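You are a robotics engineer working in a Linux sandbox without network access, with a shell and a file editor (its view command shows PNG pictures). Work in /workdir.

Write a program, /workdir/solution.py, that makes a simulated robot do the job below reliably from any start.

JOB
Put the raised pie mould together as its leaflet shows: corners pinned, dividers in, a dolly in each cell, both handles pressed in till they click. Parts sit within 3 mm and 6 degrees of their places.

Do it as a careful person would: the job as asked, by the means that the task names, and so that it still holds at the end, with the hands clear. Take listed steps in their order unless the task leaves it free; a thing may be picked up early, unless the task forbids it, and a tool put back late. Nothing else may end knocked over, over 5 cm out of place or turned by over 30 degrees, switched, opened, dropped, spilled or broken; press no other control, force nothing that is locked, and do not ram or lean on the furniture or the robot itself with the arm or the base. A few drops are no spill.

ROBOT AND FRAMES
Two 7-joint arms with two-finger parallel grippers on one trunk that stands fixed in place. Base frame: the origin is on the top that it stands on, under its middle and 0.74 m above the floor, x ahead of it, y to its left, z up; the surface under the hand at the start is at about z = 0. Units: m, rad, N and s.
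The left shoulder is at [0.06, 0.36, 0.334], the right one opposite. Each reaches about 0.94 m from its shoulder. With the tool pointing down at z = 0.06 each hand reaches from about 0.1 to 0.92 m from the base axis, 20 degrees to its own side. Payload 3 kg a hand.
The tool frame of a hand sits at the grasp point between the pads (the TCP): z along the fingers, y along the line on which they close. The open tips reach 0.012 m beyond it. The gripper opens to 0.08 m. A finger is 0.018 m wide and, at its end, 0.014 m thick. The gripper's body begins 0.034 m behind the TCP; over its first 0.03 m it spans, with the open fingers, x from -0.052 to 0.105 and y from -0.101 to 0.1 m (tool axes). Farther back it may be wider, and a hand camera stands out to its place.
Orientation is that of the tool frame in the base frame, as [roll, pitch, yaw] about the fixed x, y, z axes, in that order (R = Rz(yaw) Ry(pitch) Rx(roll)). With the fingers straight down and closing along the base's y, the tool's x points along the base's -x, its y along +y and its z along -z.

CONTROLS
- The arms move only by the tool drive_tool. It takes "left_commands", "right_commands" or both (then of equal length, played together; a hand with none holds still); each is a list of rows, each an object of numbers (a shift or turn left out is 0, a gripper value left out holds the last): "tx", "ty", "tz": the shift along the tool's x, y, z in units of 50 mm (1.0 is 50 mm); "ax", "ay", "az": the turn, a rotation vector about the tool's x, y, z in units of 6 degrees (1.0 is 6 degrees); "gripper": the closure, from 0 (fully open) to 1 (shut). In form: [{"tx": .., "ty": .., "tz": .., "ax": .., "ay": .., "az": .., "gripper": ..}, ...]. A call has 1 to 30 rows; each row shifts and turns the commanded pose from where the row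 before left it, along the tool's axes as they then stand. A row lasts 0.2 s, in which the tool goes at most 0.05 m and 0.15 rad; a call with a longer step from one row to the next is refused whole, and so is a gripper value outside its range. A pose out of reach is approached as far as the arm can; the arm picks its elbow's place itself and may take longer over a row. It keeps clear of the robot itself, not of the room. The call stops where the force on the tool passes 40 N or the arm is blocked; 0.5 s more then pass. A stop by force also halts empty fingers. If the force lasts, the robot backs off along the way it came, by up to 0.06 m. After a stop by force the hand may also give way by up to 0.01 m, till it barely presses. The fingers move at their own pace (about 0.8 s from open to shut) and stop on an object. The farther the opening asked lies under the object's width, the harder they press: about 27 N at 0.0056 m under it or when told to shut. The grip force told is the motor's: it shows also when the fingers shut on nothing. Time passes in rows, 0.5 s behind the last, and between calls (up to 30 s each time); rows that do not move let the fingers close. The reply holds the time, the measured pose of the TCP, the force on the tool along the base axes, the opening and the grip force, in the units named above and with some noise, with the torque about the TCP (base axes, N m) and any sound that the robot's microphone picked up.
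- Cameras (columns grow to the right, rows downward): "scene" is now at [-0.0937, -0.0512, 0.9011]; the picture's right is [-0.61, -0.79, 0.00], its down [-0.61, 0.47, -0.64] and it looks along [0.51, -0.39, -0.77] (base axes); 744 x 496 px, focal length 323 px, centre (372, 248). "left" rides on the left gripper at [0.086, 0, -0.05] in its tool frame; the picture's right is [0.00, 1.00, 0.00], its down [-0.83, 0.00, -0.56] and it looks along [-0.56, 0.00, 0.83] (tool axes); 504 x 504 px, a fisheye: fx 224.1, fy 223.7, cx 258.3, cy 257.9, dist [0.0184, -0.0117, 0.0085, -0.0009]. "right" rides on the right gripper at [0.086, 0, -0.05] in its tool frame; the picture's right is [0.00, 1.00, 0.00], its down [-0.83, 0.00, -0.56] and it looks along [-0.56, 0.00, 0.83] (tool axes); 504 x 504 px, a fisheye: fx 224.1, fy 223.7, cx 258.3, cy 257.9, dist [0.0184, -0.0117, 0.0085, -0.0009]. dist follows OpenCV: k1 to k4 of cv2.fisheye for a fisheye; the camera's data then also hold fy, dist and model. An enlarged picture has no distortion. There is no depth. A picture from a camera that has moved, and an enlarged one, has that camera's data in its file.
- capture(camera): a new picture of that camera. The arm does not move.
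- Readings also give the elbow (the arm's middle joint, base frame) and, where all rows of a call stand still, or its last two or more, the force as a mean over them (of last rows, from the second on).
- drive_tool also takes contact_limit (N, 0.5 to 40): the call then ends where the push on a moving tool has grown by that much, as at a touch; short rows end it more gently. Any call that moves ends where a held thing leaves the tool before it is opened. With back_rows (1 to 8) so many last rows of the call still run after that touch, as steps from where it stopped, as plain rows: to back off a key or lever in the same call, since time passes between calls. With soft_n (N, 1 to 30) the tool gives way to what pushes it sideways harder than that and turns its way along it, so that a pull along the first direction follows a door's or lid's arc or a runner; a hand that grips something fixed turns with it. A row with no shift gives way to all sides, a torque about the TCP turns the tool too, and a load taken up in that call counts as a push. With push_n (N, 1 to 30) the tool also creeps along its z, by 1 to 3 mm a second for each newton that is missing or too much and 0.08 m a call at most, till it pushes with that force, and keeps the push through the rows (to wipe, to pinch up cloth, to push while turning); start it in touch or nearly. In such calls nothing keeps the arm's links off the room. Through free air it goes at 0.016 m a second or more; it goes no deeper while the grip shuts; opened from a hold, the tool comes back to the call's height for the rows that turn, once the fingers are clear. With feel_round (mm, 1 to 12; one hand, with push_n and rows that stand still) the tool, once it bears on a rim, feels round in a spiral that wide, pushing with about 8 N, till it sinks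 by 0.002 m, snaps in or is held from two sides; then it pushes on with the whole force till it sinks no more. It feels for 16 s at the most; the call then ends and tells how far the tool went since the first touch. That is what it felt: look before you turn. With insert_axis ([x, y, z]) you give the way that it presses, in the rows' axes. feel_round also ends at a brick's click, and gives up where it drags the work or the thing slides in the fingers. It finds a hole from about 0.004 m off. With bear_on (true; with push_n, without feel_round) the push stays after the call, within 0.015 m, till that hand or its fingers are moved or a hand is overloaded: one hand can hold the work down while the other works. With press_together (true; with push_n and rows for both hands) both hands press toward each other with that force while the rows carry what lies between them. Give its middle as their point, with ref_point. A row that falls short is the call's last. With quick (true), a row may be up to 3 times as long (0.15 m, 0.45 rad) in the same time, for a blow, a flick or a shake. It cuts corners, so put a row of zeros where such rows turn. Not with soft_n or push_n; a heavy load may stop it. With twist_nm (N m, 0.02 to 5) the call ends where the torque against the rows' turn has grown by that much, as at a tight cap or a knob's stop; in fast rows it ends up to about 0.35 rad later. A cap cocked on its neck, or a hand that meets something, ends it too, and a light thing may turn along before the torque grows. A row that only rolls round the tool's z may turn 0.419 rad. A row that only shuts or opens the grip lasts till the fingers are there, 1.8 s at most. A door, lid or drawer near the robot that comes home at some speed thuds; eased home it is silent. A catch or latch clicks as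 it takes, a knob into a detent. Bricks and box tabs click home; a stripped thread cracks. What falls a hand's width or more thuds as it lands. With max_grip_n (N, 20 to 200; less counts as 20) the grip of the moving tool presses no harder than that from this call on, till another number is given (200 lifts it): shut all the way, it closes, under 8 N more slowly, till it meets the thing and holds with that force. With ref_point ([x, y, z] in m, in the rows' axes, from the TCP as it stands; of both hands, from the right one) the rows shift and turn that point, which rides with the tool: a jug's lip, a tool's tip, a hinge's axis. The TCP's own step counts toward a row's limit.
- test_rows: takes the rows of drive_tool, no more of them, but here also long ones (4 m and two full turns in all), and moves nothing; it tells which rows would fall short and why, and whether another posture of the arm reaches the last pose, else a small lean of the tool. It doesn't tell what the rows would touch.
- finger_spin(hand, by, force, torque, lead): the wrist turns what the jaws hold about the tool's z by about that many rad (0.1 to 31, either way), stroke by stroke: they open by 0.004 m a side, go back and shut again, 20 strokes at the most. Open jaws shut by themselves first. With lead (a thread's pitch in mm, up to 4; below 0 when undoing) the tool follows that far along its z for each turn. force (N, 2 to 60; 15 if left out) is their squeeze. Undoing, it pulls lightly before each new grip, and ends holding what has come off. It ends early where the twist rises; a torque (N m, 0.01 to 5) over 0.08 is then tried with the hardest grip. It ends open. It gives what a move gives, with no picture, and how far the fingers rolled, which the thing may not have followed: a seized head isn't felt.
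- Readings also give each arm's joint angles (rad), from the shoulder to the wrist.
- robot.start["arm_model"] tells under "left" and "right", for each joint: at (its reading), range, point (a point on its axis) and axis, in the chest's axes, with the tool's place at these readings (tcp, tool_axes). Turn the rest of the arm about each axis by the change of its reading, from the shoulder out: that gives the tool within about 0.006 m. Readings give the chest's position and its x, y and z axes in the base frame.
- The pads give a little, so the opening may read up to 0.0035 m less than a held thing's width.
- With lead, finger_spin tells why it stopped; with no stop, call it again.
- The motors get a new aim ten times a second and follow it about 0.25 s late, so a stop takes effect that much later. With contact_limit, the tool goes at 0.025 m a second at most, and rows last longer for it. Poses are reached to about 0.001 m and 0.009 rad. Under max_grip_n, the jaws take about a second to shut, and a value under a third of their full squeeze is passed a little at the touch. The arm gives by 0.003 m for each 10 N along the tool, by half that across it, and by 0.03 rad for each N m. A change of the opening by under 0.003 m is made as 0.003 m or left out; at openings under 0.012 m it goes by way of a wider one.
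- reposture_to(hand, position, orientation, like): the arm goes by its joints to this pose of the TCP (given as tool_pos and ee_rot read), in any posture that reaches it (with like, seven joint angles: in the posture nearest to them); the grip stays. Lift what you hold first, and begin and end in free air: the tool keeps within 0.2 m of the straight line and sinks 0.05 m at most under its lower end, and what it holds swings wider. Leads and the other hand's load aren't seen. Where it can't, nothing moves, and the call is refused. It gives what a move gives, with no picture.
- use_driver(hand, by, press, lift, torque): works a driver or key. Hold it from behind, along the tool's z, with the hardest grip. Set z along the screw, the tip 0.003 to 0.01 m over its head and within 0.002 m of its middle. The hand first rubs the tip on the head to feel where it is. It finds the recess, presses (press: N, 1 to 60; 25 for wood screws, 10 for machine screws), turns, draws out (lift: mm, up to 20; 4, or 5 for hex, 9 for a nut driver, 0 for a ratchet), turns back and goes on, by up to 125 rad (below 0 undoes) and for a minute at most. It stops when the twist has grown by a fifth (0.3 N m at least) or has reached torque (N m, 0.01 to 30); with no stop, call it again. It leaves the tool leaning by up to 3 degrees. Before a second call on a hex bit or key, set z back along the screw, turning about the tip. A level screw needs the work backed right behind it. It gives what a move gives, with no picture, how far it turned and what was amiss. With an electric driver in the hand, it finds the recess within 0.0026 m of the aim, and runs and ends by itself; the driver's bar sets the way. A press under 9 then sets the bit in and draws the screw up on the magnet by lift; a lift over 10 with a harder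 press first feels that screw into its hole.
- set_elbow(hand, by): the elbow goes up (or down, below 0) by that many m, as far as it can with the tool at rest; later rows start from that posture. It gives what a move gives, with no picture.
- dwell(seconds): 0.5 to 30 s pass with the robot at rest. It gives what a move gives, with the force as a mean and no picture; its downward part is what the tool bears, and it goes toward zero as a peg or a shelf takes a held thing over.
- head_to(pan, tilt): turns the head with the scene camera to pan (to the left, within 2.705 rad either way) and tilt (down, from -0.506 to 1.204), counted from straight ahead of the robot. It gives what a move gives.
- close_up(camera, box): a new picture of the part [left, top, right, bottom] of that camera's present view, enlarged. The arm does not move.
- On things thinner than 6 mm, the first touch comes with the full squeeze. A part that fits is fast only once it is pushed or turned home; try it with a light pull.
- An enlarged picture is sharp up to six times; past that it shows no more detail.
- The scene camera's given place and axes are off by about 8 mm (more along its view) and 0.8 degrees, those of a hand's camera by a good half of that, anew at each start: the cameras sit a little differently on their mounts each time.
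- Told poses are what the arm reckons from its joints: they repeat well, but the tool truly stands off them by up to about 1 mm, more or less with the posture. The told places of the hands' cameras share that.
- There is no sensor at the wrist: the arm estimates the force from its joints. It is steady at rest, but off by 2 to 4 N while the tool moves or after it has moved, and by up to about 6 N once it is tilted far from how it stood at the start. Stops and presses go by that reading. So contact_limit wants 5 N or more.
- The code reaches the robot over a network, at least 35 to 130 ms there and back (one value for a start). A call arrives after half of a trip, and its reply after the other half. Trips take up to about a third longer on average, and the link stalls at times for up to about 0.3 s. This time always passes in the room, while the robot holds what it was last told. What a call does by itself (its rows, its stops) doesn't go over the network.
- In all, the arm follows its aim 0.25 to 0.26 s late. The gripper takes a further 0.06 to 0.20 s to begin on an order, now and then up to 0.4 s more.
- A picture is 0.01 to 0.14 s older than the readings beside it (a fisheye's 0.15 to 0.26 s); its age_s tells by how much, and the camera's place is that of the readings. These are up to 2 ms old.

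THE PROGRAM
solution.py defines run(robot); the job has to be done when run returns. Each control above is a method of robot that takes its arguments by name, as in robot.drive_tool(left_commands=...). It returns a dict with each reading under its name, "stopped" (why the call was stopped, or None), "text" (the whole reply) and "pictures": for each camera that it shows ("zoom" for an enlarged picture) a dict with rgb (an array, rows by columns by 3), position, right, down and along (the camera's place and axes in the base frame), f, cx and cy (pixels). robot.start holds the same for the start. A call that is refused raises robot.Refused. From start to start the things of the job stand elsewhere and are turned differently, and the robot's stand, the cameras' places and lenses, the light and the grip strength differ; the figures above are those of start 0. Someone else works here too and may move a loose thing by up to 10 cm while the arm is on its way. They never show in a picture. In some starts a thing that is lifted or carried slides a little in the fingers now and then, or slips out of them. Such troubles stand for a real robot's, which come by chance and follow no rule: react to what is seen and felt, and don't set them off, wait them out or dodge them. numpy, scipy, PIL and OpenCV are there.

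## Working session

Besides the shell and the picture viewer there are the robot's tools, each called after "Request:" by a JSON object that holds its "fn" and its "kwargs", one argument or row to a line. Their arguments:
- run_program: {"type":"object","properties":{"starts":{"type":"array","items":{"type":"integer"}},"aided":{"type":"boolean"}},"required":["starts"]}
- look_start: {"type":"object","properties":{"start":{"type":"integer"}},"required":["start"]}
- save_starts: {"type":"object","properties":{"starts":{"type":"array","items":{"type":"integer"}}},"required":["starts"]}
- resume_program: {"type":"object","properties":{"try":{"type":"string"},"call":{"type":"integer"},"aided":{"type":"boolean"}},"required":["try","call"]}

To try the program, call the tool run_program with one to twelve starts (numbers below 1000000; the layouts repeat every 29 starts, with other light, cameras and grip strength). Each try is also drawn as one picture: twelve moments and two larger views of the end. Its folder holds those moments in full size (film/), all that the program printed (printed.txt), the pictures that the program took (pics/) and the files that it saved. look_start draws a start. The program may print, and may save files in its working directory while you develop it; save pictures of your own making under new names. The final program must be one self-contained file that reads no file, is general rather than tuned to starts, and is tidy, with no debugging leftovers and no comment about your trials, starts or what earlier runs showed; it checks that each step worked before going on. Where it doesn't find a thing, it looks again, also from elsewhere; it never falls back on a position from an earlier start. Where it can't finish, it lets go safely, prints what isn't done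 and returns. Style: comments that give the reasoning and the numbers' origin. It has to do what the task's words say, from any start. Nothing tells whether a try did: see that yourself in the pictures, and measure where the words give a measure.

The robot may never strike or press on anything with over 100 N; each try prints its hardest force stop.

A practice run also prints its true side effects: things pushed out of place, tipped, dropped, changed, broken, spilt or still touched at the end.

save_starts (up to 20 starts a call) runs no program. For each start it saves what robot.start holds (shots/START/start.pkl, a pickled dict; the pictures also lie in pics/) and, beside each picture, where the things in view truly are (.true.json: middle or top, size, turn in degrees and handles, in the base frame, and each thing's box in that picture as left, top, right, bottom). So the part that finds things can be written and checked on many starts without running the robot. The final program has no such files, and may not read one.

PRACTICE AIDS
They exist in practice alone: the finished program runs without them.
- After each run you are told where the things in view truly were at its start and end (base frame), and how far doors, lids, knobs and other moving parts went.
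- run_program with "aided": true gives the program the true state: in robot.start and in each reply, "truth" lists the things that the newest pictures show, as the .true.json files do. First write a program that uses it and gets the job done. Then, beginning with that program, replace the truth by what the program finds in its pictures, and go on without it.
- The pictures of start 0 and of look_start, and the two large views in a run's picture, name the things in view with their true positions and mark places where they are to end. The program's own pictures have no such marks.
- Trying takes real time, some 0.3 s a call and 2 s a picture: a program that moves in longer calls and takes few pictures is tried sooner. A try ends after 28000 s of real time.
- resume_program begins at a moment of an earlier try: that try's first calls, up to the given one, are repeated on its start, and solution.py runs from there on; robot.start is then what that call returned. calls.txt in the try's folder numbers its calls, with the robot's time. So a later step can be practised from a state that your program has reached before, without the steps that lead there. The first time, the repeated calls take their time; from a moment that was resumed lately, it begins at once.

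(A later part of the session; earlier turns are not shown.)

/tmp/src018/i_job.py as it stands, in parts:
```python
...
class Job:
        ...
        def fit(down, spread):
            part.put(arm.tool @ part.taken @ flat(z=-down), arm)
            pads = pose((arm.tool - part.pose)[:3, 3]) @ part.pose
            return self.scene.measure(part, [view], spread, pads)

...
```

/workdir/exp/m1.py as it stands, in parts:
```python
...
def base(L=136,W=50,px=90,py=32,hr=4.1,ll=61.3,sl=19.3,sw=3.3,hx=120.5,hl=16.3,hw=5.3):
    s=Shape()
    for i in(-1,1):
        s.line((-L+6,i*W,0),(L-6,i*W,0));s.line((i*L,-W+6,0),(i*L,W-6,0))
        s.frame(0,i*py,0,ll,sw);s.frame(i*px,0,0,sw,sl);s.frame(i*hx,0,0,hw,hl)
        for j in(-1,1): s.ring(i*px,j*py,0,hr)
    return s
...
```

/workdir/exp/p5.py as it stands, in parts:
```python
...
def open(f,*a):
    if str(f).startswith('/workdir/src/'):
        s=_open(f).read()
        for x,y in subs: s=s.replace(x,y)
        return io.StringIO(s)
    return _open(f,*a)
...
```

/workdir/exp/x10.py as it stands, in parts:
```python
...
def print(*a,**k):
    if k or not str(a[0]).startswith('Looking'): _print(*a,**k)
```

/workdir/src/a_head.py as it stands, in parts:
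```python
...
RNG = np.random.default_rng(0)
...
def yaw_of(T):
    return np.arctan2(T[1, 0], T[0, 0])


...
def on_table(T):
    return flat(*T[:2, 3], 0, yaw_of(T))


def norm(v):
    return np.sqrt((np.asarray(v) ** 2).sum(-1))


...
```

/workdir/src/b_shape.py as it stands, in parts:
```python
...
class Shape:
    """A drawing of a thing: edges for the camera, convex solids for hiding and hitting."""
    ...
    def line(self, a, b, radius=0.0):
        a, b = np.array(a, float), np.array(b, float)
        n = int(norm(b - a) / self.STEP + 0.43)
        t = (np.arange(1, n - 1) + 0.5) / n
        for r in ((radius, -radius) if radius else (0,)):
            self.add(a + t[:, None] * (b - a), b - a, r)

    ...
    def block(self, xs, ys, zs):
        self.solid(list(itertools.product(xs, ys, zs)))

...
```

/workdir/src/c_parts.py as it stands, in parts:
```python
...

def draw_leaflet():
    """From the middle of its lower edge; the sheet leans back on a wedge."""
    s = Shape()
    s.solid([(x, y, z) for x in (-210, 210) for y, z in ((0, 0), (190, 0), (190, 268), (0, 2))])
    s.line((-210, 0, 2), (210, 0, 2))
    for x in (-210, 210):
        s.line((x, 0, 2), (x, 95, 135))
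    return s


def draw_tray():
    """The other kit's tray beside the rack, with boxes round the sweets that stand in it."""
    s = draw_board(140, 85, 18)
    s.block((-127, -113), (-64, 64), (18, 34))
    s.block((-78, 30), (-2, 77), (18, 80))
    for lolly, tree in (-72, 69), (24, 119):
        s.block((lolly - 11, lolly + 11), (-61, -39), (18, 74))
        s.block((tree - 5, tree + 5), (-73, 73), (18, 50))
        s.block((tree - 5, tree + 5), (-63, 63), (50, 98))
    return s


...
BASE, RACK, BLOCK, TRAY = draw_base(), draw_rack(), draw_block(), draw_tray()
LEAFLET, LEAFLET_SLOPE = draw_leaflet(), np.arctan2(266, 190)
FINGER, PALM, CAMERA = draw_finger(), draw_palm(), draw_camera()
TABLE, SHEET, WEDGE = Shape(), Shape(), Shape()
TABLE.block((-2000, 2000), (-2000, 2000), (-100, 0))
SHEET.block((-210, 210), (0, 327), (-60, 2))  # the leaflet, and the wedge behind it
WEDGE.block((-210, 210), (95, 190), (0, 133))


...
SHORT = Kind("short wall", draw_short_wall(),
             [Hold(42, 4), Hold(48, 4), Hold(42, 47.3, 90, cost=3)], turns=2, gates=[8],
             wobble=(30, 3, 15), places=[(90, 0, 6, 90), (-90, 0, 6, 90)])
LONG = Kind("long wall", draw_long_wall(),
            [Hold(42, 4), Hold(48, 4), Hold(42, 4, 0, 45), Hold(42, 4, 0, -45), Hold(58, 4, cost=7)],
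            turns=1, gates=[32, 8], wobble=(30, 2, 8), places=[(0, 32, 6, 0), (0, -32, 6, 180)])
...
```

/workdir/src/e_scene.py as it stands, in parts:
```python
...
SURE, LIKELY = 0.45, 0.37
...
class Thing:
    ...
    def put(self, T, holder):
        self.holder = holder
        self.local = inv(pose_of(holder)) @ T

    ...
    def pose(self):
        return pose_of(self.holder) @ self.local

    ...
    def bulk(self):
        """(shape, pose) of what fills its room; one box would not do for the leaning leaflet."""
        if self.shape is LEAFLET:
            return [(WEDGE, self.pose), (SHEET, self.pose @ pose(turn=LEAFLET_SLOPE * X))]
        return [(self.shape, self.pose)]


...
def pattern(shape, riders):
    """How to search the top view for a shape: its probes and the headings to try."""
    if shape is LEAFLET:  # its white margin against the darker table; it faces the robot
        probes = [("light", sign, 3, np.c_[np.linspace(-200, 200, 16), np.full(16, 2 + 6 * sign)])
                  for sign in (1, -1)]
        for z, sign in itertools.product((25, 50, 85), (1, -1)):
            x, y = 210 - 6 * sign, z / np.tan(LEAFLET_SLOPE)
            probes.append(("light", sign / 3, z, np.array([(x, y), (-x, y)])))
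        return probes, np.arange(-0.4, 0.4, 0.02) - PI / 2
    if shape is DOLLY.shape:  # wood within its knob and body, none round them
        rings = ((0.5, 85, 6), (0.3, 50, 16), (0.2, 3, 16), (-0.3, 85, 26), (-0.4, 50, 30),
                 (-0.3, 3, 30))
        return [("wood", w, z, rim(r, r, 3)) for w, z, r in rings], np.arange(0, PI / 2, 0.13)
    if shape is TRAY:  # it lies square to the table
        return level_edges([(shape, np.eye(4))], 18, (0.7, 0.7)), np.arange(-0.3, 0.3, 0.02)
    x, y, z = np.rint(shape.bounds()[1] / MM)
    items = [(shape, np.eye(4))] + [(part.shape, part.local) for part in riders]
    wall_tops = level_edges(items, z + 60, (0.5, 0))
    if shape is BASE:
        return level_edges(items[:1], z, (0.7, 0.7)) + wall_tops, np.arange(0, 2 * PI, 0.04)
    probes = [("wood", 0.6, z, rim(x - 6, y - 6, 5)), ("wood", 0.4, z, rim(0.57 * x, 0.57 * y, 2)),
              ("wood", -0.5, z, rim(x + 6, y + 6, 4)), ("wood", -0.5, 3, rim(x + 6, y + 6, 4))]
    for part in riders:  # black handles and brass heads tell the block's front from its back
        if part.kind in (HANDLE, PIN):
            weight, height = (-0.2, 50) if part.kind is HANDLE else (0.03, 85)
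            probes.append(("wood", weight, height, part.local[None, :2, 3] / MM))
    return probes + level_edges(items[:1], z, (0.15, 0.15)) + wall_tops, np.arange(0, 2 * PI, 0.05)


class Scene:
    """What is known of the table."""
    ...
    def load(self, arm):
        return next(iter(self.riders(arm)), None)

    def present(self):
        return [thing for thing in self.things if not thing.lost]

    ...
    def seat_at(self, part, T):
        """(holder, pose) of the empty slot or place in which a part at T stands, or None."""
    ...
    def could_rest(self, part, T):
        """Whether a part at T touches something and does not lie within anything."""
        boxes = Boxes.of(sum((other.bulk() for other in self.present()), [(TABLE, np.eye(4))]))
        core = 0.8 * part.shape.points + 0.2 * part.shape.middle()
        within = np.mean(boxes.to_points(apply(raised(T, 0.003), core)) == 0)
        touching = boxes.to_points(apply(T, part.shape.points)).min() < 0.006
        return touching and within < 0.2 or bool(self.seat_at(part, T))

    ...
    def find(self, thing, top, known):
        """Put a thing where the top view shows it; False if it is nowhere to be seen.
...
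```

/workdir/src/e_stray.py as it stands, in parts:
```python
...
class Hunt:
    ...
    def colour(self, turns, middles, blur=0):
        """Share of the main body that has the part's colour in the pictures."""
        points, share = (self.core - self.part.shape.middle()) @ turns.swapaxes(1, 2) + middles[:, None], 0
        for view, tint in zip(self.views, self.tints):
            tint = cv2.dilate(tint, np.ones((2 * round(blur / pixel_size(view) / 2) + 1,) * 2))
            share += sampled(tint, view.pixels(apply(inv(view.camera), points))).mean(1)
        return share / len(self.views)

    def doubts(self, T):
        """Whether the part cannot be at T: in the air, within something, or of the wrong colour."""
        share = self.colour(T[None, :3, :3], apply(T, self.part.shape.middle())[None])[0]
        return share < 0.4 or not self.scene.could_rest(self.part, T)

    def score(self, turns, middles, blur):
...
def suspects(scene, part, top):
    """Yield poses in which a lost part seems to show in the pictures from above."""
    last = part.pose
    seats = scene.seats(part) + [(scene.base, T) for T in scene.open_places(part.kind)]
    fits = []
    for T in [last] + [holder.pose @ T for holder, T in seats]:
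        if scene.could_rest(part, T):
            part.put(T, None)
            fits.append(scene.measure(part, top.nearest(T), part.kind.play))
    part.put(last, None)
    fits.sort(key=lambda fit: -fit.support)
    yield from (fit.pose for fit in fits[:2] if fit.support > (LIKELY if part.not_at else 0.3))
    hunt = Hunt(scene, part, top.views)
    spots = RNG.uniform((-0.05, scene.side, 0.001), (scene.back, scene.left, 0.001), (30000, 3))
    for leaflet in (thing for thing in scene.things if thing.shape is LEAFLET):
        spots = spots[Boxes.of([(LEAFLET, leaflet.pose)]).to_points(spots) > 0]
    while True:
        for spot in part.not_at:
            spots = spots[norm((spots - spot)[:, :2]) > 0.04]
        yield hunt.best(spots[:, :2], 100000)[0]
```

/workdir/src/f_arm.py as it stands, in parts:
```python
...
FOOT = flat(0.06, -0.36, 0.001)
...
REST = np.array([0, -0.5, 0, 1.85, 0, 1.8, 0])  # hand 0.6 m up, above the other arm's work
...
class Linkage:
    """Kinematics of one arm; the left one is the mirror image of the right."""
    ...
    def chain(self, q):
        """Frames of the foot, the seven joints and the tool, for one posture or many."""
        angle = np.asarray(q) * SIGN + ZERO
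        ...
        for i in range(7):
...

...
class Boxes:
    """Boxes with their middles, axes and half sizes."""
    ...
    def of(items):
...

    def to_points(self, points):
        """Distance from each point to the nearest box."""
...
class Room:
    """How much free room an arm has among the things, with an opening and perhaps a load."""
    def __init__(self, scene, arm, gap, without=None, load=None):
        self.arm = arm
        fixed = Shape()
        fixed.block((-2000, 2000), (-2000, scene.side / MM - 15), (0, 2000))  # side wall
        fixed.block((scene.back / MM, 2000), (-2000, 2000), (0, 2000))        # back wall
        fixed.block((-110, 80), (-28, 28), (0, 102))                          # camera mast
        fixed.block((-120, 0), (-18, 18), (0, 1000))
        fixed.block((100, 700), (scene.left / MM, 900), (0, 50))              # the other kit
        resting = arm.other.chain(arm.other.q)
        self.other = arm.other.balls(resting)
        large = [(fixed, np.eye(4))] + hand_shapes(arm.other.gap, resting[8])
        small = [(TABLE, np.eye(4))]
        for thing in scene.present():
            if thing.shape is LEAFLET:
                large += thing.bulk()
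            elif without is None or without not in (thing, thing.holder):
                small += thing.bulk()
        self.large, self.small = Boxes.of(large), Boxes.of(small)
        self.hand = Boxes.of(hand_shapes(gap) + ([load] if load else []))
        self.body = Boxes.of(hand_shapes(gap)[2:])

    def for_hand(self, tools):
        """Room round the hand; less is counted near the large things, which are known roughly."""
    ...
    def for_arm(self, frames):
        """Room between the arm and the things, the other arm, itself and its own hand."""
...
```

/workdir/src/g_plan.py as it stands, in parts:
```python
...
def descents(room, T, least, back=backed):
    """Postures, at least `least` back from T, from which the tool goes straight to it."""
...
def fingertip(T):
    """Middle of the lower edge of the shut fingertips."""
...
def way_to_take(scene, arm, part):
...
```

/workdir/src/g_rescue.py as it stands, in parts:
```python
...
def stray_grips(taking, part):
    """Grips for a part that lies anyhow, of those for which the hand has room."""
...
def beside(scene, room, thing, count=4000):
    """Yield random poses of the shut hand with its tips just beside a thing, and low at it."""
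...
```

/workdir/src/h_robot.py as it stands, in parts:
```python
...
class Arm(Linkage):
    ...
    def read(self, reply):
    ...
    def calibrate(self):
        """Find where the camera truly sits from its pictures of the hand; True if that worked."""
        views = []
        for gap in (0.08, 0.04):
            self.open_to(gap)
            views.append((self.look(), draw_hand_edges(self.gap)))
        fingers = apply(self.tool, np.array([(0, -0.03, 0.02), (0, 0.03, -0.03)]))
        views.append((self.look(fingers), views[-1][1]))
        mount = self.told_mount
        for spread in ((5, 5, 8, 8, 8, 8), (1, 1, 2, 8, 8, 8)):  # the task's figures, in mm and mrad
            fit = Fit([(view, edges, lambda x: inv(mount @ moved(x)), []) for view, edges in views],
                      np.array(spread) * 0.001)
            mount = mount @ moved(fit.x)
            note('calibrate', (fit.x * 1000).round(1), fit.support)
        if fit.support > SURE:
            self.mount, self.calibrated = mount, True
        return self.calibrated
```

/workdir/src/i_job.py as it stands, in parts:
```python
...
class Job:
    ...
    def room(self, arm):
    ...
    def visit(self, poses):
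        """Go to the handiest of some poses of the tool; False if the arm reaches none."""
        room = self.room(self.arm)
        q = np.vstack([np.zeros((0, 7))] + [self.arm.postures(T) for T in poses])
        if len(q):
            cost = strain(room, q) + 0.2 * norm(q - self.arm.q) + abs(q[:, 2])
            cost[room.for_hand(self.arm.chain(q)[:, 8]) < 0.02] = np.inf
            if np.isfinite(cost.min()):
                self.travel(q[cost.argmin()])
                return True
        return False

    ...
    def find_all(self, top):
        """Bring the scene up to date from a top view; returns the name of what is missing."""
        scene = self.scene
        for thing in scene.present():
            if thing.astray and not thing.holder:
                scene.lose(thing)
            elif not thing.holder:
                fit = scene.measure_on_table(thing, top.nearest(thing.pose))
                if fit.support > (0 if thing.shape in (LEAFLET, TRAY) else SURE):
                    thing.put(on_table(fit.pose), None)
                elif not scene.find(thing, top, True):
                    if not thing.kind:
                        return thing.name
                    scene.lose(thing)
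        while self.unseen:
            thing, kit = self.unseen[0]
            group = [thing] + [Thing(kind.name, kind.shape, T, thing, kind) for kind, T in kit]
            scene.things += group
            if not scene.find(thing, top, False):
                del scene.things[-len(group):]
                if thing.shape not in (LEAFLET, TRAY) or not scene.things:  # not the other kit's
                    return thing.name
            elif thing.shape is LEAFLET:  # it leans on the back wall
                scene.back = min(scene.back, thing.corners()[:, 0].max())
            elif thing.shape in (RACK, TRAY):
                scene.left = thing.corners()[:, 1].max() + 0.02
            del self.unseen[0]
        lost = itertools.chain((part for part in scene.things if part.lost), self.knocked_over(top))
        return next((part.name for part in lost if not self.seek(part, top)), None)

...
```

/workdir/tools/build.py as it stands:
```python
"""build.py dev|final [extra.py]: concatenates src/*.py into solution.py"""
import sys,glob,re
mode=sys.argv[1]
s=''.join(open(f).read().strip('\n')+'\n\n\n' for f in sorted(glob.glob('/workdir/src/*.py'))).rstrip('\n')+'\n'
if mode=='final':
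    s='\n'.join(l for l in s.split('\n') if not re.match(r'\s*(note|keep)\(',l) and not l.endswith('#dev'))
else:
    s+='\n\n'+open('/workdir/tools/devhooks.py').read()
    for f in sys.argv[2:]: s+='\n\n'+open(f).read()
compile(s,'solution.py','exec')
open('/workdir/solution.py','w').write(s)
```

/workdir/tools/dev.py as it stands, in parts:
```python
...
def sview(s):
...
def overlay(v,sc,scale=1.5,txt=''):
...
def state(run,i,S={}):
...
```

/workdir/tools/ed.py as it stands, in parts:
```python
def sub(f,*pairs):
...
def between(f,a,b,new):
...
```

```bash
cd /workdir && cat > exp/e45.py <<'EOF'
exec(open('/workdir/tools/ed.py').read())
between('c_parts.py','def draw_leaflet():','def draw_tray():','''def draw_leaflet():
    """From the middle of its lower edge: an A3 sheet that leans on its easel at 60 degrees."""
    s = Shape()
    outline = (0, 0), (190, 0), (190, 262), (150, 262), (0, 2)
    s.solid([(x, y, z) for x in (-211.5, 211.5) for y, z in outline])
    s.line((-211.5, 0, 2), (211.5, 0, 2))
    for x in (-211.5, 211.5):
        s.line((x, 0, 2), (x, 75, 132))
    return s


''')
sub('c_parts.py',"np.arctan2(266, 190)","PI / 3",
"TABLE, SHEET, WEDGE = Shape(), Shape(), Shape()","TABLE, SHEET, EASEL, MAST = Shape(), Shape(), Shape(), Shape()",
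"""SHEET.block((-210, 210), (0, 327), (-60, 2))  # the leaflet, and the wedge behind it
WEDGE.block((-210, 210), (95, 190), (0, 133))
""","""SHEET.block((-212, 212), (0, 305), (-60, 2))
EASEL.block((-212, 212), (75, 190), (0, 130))
MAST.block((-110, 80), (-28, 28), (0, 102))  # of the scene camera: foot, pole, bend and head
MAST.block((-120, 0), (-18, 18), (0, 400))
MAST.block((-330, 30), (-50, 50), (400, 700))
MAST.block((-330, 100), (-200, 200), (700, 1100))
""")
sub('e_scene.py',"(WEDGE, self.pose)","(EASEL, self.pose)","x, y = 210 - 6 * sign","x, y = 211.5 - 6 * sign",
"""        boxes = Boxes.of(sum((other.bulk() for other in self.present()), [(TABLE, np.eye(4))]))
""","""        fixed = [(TABLE, np.eye(4)), (MAST, np.eye(4))]
        boxes = Boxes.of(sum((other.bulk() for other in self.present()), fixed))
""")
sub('f_arm.py',"""        fixed.block((-110, 80), (-28, 28), (0, 102))                          # camera mast
        fixed.block((-120, 0), (-18, 18), (0, 1000))
""","""        fixed.block((-2000, -330), (-2000, 2000), (0, 2000))                  # never seen
""","large = [(fixed, np.eye(4))] + hand","large = [(fixed, np.eye(4)), (MAST, np.eye(4))] + hand")
sub('i_job.py',"""                if fit.support > (0 if thing.shape in (LEAFLET, TRAY) else SURE):
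                    thing.put(on_table(fit.pose), None)
                elif not scene.find(thing, top, True):
""","""                if fit.support > SURE:
                    thing.put(on_table(fit.pose), None)
                elif thing.shape not in (LEAFLET, TRAY) and not scene.find(thing, top, True):
""","# it leans on the back wall","# its easel stands at the back wall",
"""            cost[room.for_hand(self.arm.chain(q)[:, 8]) < 0.02] = np.inf
""","""            cost[room.for_hand(self.arm.chain(q)[:, 8]) < 0.02] = np.inf
            # A picture is not worth the wide swing into a posture with the shoulder flipped.
            cost[(abs(q[:, 0]) > 2) | (abs(q[:, 2]) > 1.3)] = np.inf
""")
sub('e_stray.py','''        return share / len(self.views)
''','''        # Upright steel mirrors what lies round it, and may then have any colour.
        mirrors = 0.5 * (1 - turns[:, 2, 1] ** 2) * (self.part.kind in (SHORT, LONG))
        return np.maximum(share / len(self.views), mirrors)
''',"        return share < 0.4 or not self.scene.could_rest(self.part, T)\n",
"""        likely = share > 0.4 and self.scene.could_rest(self.part, T)
        return not (likely or self.scene.seat_at(self.part, T))
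""","""    spots = RNG.uniform((-0.05, scene.side, 0.001), (scene.back, scene.left, 0.001), (30000, 3))
    for leaflet in (thing for thing in scene.things if thing.shape is LEAFLET):
        spots = spots[Boxes.of([(LEAFLET, leaflet.pose)]).to_points(spots) > 0]
""","""    spots = RNG.uniform((-0.05, scene.side, 0.001), (scene.back, scene.left, 0.001), (30000, 3))
    solid = [(LEAFLET, thing.pose) for thing in scene.things if thing.shape is LEAFLET]
    spots = spots[Boxes.of(solid + [(MAST, np.eye(4))]).to_points(spots) > 0]
    spots = spots[norm(spots - FOOT[:3, 3]) > 0.07]
""")
EOF
python exp/e45.py && grep -n "WEDGE" src/* ; cat exp/x10.py; cat tools/ev.sh tools/dr.sh; sed -n 130,330p src/g_plan.py
```

```text
_put=Job.put;_done=set()
def _dropping(self,plan):
    arm,part=self.arm,plan.part
    R=_state.setdefault('R',np.random.default_rng(int(abs(self.scene.rack.pose[:2,3]).sum()*1e7)))
    if part.kind not in _done and part.kind.name in DROPS and (R.random()<.6 or len(self.scene.loose(part.kind))==1):
        _done.add(part.kind);mode='lift'
        if R.random()<.5:
            mode='transit';path=[arm.q]+Route(self.room(arm),arm.q,plan.over_place).find();k=R.integers(len(path)-1)
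            for q in path[1:k+1]+[path[k]+R.random()*(path[k+1]-path[k])]: arm.go(q)
            arm.over=None
        else: arm.line(raised(arm.aim,-R.uniform(0,max(part.pose[2,3]-.06,0))))
        note('DROP',part.name,mode,part.pose[:3,3],_state['time']);arm.open_to(part.width+.008);arm.open_to(0);self.feel_grip()
    return _put(self,plan)
Job.put=_dropping
DROPS=['short wall','long wall','divider','dolly','handle']
_print=print
def print(*a,**k):
    if k or not str(a[0]).startswith('Looking'): _print(*a,**k)
# ev.sh RUN from-pattern lines width
grep -vE "   fit|route|score|   hunt|miss|calibrate \[|      nudge|off posture|find |RIBS|taker sees|   out |refused" runs/$1*/log.txt | sed -n "/${2:-.}/,\$p" | sed -E 's/([0-9]\.[0-9]{3})[0-9]{4,}/\1/g; s/ +/ /g; s/(lean [-0-9.]*) .* t /\1 t /' | cut -c1-${4:-120} | head -${3:-30}
for d in runs/$1_*; do echo "== $d"; grep -E "DROP|TROUBLE|GAVE|SEEK|NUDGE|Error|cpu" $d/log.txt | grep -v "slipped out" | sed -E 's/([0-9]\.[0-9]{2})[0-9]{4,}/\1/g; s/ +/ /g' | grep -vE "SEEK.* (0 0|0\.[012][0-9]* [0-9.]*)$|not to be seen" | cut -c1-${2:-100} | head -${3:-14}; done
                    best = Plan(cost[i, j], part, grip, width, take[i], holder, place, put[j])
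    return best


def plan_press(scene, arm, part):
    """A posture from which the shut fingertips go straight down onto a part's top."""
    room = Room(scene, arm, 0, without=part)
    top = apply(part.pose, part.shape.bounds()[1] * [0, 0, 1])
    for lean, yaw in itertools.product(LEANS, yaw_of(part.pose) + np.arange(8) * PI / 4):
        T = hand_down(yaw, lean)
        q, cost = descents(room, pose(top - fingertip(T)) @ T, 0.05)
        if len(q):
            return q[cost.argmin()]
    raise Trouble(f"the hand has no way to press on the {part.name}")


def floor_room(scene, thing, poses):
    """Free table round a thing if it stood at each of the poses."""
    ends = Shape()
    ends.block((-2000, 2000), (-2000, scene.side / MM), (0, 50))
    ends.block((-2000, 2000), (scene.left / MM, 2000), (0, 50))
    ends.block((-2000, 0), (-2000, 2000), (0, 50))
    ends.block((0, 132), (-425, -295), (0, 50))  # the arm's foot
    others = [(other.shape, other.pose) for other in scene.present()
              if other is not thing and not other.holder]
    body = Boxes.of([(thing.shape, np.eye(4))])
    return Boxes.of(others + [(ends, np.eye(4))]).to_boxes(body, np.array(poses))


def free_spots(scene, part):
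    """(holder, pose on it) where a part can be set down for a while."""
    spots = scene.seats(part)
    if part.kind in (DOLLY, HANDLE):  # these stand on the bare table, best well off the foot
        ring = [on_table(FOOT) @ flat(yaw=yaw) @ flat(reach) for reach in (0.35, 0.3, 0.4, 0.25)
                for yaw in sorted(np.arange(-1.5, 1.5, 0.15), key=abs)]
        spots += [(None, T) for T, free in zip(ring, floor_room(scene, part, ring)) if free > 0.03]
    return spots[:12]


def plan_relay(scene, arm, part, places):
    """A transfer to a free spot from which another grip takes the part on to its place."""
    for holder, T in free_spots(scene, part):
        later, twin = scene.imagine()
        twin[part].put(pose_of(holder) @ T, None)
        if plan_transfer(later, arm, twin[part], later.base, places):
            plan = plan_transfer(scene, arm, part, holder, [T])
            if plan:
                return plan
    return None


def excess_strain(scene, arm, part, slots, place):
    """0 if a part goes from one of the slots to a place with ease, up to 30 if not at all."""
    taking, putting, least = way_to_take(scene, arm, part), way_to_put(scene, arm, part), 30
    for extra, grip, width in grips(part.kind):
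        if least <= max(extra - 3.5, 0):
            break
        cost = putting(place @ grip, width)[1].min(initial=99) + max(extra, 1.5) - 4
        if cost < least:
            direct = any(len(taking(slot @ grip, width)[1]) for slot in slots)
            least = min(least, cost + (0 if direct else 8 if part.kind is HANDLE else 20))
    return max(least, 0)


def hardship(scene, arm, T, enough=np.inf):
    """How hard the outer places still to be filled are to reach if the base stands at T."""
    later, total = scene.imagine()[0], 0
    later.base.put(T, None)
    for kind in ORDER:
        slots = [part.pose for part in later.loose(kind)]
        for part, place in zip(later.loose(kind), later.open_places(kind)):
            if kind in (SHORT, LONG, HANDLE) and total < enough:
                total += excess_strain(later, arm, part, slots, T @ place)
            part.put(T @ place, later.base)
    return total


def tow_path(start, change):
    return [start @ flat(*change * share) for share in np.linspace(0, 1, 7)[1:]]


def plan_tow(scene, arm, part):
    """A grip on a part in the base to drag the base by, if that makes the rest easier."""
    base, best = scene.base, None
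    steps = np.arange(-0.15, 0.151, 0.015)
    # A part at the base's end can only pull it lengthwise; a long wall is near its middle.
    sideways, turns = (steps, np.arange(-0.45, 0.46, 0.15)) if part.kind is LONG else ([0], [0])
    changes = np.array(list(itertools.product(steps, sideways, [0], turns)))
    ends = np.array([base.pose @ flat(*change) for change in changes])
    price = 4 + 40 * norm(changes[:, :2]) + 10 * abs(changes[:, 3])
    # A quick guess at the hardship, to pick the few moves that are worth working out.
    spots = (ends[:, None] @ np.array(HANDLE.places + LONG.places))[..., :2, 3]
    crowding = (np.maximum(0.215 - norm(spots - FOOT[:2, 3]), 0)
                + np.maximum(scene.side + 0.15 - spots[..., 1], 0)).sum(1)
    needed = min(floor_room(scene, base, [base.pose])[0], 0.008) - 0.001
    free = np.flatnonzero(floor_room(scene, base, ends) > needed)
    least = hardship(scene, arm, base.pose)
    for i in sorted(free, key=lambda i: price[i] + 300 * crowding[i])[:25]:
        path = tow_path(base.pose, changes[i])
        if price[i] < least and floor_room(scene, base, path).min() > needed:
            cost = price[i] + hardship(scene, arm, ends[i], least - price[i])
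            plan = cost < least and plan_drag(scene, arm, part, path)
            if plan:
                least, best = cost, plan
    note('tow', least, best and (inv(base.pose) @ best.place)[:2, 3], best and yaw_of(inv(base.pose) @ best.place))
    return best


def plan_drag(scene, arm, part, path):
    """The handiest grip on a part in the base with which the arm can follow the base's path."""
    taking, best = way_to_take(scene, arm, part), None
    for extra, grip, width in grips(part.kind):
        over, cost = taking(part.pose @ grip, width)
        room = Room(scene, arm, width + TAKE_PLAY, without=scene.base)
        tools = [T @ part.local @ grip for T in [scene.base.pose] + path]
        tools.append(backed(tools[-1], 0.05))
        if len(over) and room.for_hand(np.array(tools)).min() > 0.008:
            q = over
            for T in tools:
                q = arm.follow(q, T)
                cost = np.maximum(cost, strain(room, q))
            cost = cost + extra + 0.3 * abs(over - arm.q).max(1)
            if cost.min() < (best.cost if best else np.inf):
                best = Plan(cost.min(), part, grip, width, over[cost.argmin()], None, path[-1])
    return best


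def plan_move(scene, arm, parts):
    """A transfer of one of some like parts: to its place, or else to a spot on the way."""
    places = scene.open_places(parts[0].kind) if parts else []
    plans = itertools.chain(
        (plan_transfer(scene, arm, part, scene.base, [T]) for T in places for part in parts),
        (plan_relay(scene, arm, part, places) for part in parts))
    return next(filter(None, plans), None)


class Route:
    """Finds postures between which the arm can go by its joints without touching anything."""

    # Room for the arm, room for the hand, height of the hand's or the load's lowest corner.
    NEEDS = np.array([0.025, 0.02, 0.125])

    def __init__(self, room, start, goal):
        self.room, self.ends = room, np.array([start, goal])
        self.at_ends = self.margins(self.ends) - [0.002, 0.001, 0.004]

    def margins(self, q):
        frames = self.room.arm.chain(q)
        return np.c_[self.room.for_arm(frames), self.room.for_hand(frames[:, 8]),
                     self.room.hand.lowest(frames[:, 8])]

    def reach(self, a, b, ease):
        """Share of the line from a to b that is free; near a tight end less room has to do."""
        line = np.linspace(a, b, int(norm(b - a) / 0.04) + 3)
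        away = np.maximum(cdist(line, self.ends) - 0.05, 0)[..., None] * [0.03, 0.03, 0.1]
        needs = np.minimum(self.NEEDS * (1 - 0.4 * ease), (self.at_ends + away * (1 - ease)).min(1))
        for first in range(0, len(line), 24):
            piece = slice(first, first + 24)
            free = (self.margins(line[piece]) > needs[piece]).all(1)
            if not free.all():
                return max(first + free.argmin() - 1, 0) / len(line)
        return 1

    def find(self):
        """Grow a tree from each end towards random postures till they meet, then cut corners."""
        trees = [[[end]] for end in self.ends]
        for attempt in range(1500):
            ease, side = min(attempt / 600, 0.85), attempt % 2
            aim = self.ends[1]
            if attempt:
                about = self.ends[0] + RNG.random() * (self.ends[1] - self.ends[0])
                scatter = RNG.normal(size=7) * RNG.uniform(0.1, min(0.3 + attempt / 60, 1.5))
                aim = np.clip(about + scatter, LOW + 0.12, HIGH - 0.12)
            for tree in trees[side], trees[1 - side]:
                branch = tree[norm(np.array([b[-1] for b in tree]) - aim).argmin()]
                share = self.reach(branch[-1], aim, ease)
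                if share == 0:
                    break
                aim = aim if share == 1 else branch[-1] + 0.8 * share * (aim - branch[-1])
                tree.append(branch + [aim])
            if share == 1:
                note('route', attempt)
                return self.shortened(trees[0][-1] + trees[1][-1][-2::-1], ease)
        raise Trouble("the arm has no free way")

    def shortened(self, path, ease):
        """Leave out the postures that are not needed and pull the others in."""
        def free(*postures):
            return all(self.reach(a, b, ease) == 1 for a, b in zip(postures, postures[1:]))

        out, i = path[:1], 0
        while i < len(path) - 1:
            i = next(j for j in range(len(path) - 1, i, -1) if j == i + 1 or free(path[i], path[j]))
            out.append(path[i])
        for joints, i in itertools.product([1, *np.eye(7)] * 2, range(1, len(out) - 1)):
            nearer = out[i] + 0.5 * joints * ((out[i - 1] + out[i + 1]) / 2 - out[i])
            if free(out[i - 1], nearer, out[i + 1]):
                out[i] = nearer
        return out[1:]
```

```bash
cd /workdir && cat > exp/w7.py <<'EOF'
exec(open('/workdir/tools/dev.py').read())
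N=[];note=lambda *a:N.append(a)
sc,a,S=state('044_start140',205)
for arm in a,a.other:
    r=Room(sc,arm,.08)
    print(arm.name,r.for_arm(arm.chain(np.array([REST,[0.634,0.3,0.07,1.655,-0.023,1.189,0.709],[0.634,-.3,0,2.1,0,1.3,.7],[-1.546,-0.349,-0.003,2.527,-0.002,0.965,-1.55]]))))
part=next(t for t in sc.things if t.astray);print(part.name,part.pose,sc.side,sc.base.pose[:2,3],yaw_of(sc.base.pose))
t=time.time();G=stray_grips(way_to_take(sc,a,part),part);print(len(G),time.time()-t)
taking=way_to_take(sc,a,part)
ok=[(c,g,w) for c,g,w in G[::max(1,len(G)//600)] if len(taking(part.pose@g,w)[0])];print('ok',len(ok),time.time()-t)
around=Room(sc,a,0)
B=list(itertools.islice(beside(sc,around,part),1500));print('beside',len(B),time.time()-t)
D=[T for T in B if len(descents(around,T,.05)[0])];print('reach',len(D),time.time()-t)
for T in D[:12]: print(fingertip(T),T[:3,2])
cv2.imwrite('view/a.png',overlay(sview(S[205]),sc,1.5)[...,::-1])
EOF
OMP_NUM_THREADS=1 python exp/w7.py; ls runs/044_start140*/ runs/044_start140*/film | head -40
```

```text
right [ 0.056  0.046  0.037 -0.055]
left [ 0.056 -0.009  0.037  0.058]
dolly [[-0.029  0.659 -0.751  0.169]
 [-0.054  0.75   0.66  -0.562]
 [ 0.998  0.06   0.014  0.022]
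 [ 0.     0.     0.     1.   ]] -0.5799999999999996 [ 0.289 -0.22 ] 1.5294918426327115
591 1.607003927230835
ok 0 4.112802028656006
beside 1500 4.932041883468628
reach 1 12.504467010498047
[ 0.197 -0.462  0.003] [-0.131  0.015 -0.991]
runs/044_start140/:
calls.txt
film
film.png
log.txt
moves.txt
pics
printed.txt
shots.pkl
shots1.pkl
shots2.pkl
shots3.pkl
solution.py

runs/044_start140/film:
00_0s.png
01_54s.png
02_110s.png
03_216s.png
04_304s.png
05_427s.png
06_612s.png
07_838s.png
08_1093s.png
09_1360s.png
10_1601s.png
11_1822s.png
```

View /workdir/view/a.png

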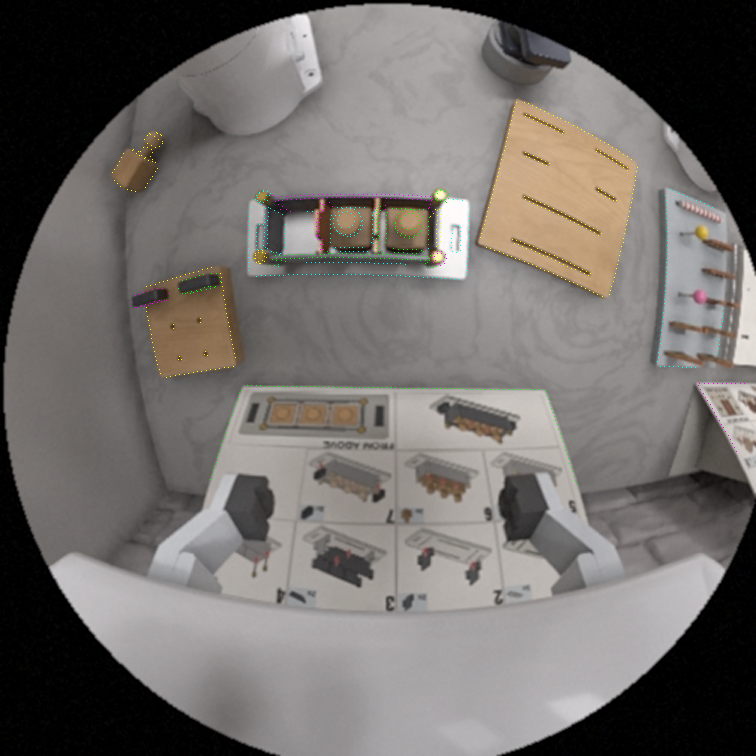

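```bash
cd /workdir && cat > exp/w8.py <<'EOF'
exec(open('/workdir/tools/dev.py').read())
note=lambda *a:0
out=[]
for f in sorted(glob.glob('shots/*/start.pkl')):
    s=pickle.load(open(f,'rb'));a,b=Linkage('right'),Linkage('left');a.other,b.other=b,a
    a.q,b.q=np.array(s['right_joint angles']),np.array(s['left_joint angles'])
    out.append([Room(Scene(),m,.08).for_arm(m.chain(m.q[None]))[0] for m in(a,b)])
print(len(out),np.min(out,0))
EOF
OMP_NUM_THREADS=1 python exp/w8.py; python tools/build.py dev
```

```text
29 [0.017 0.015]
```

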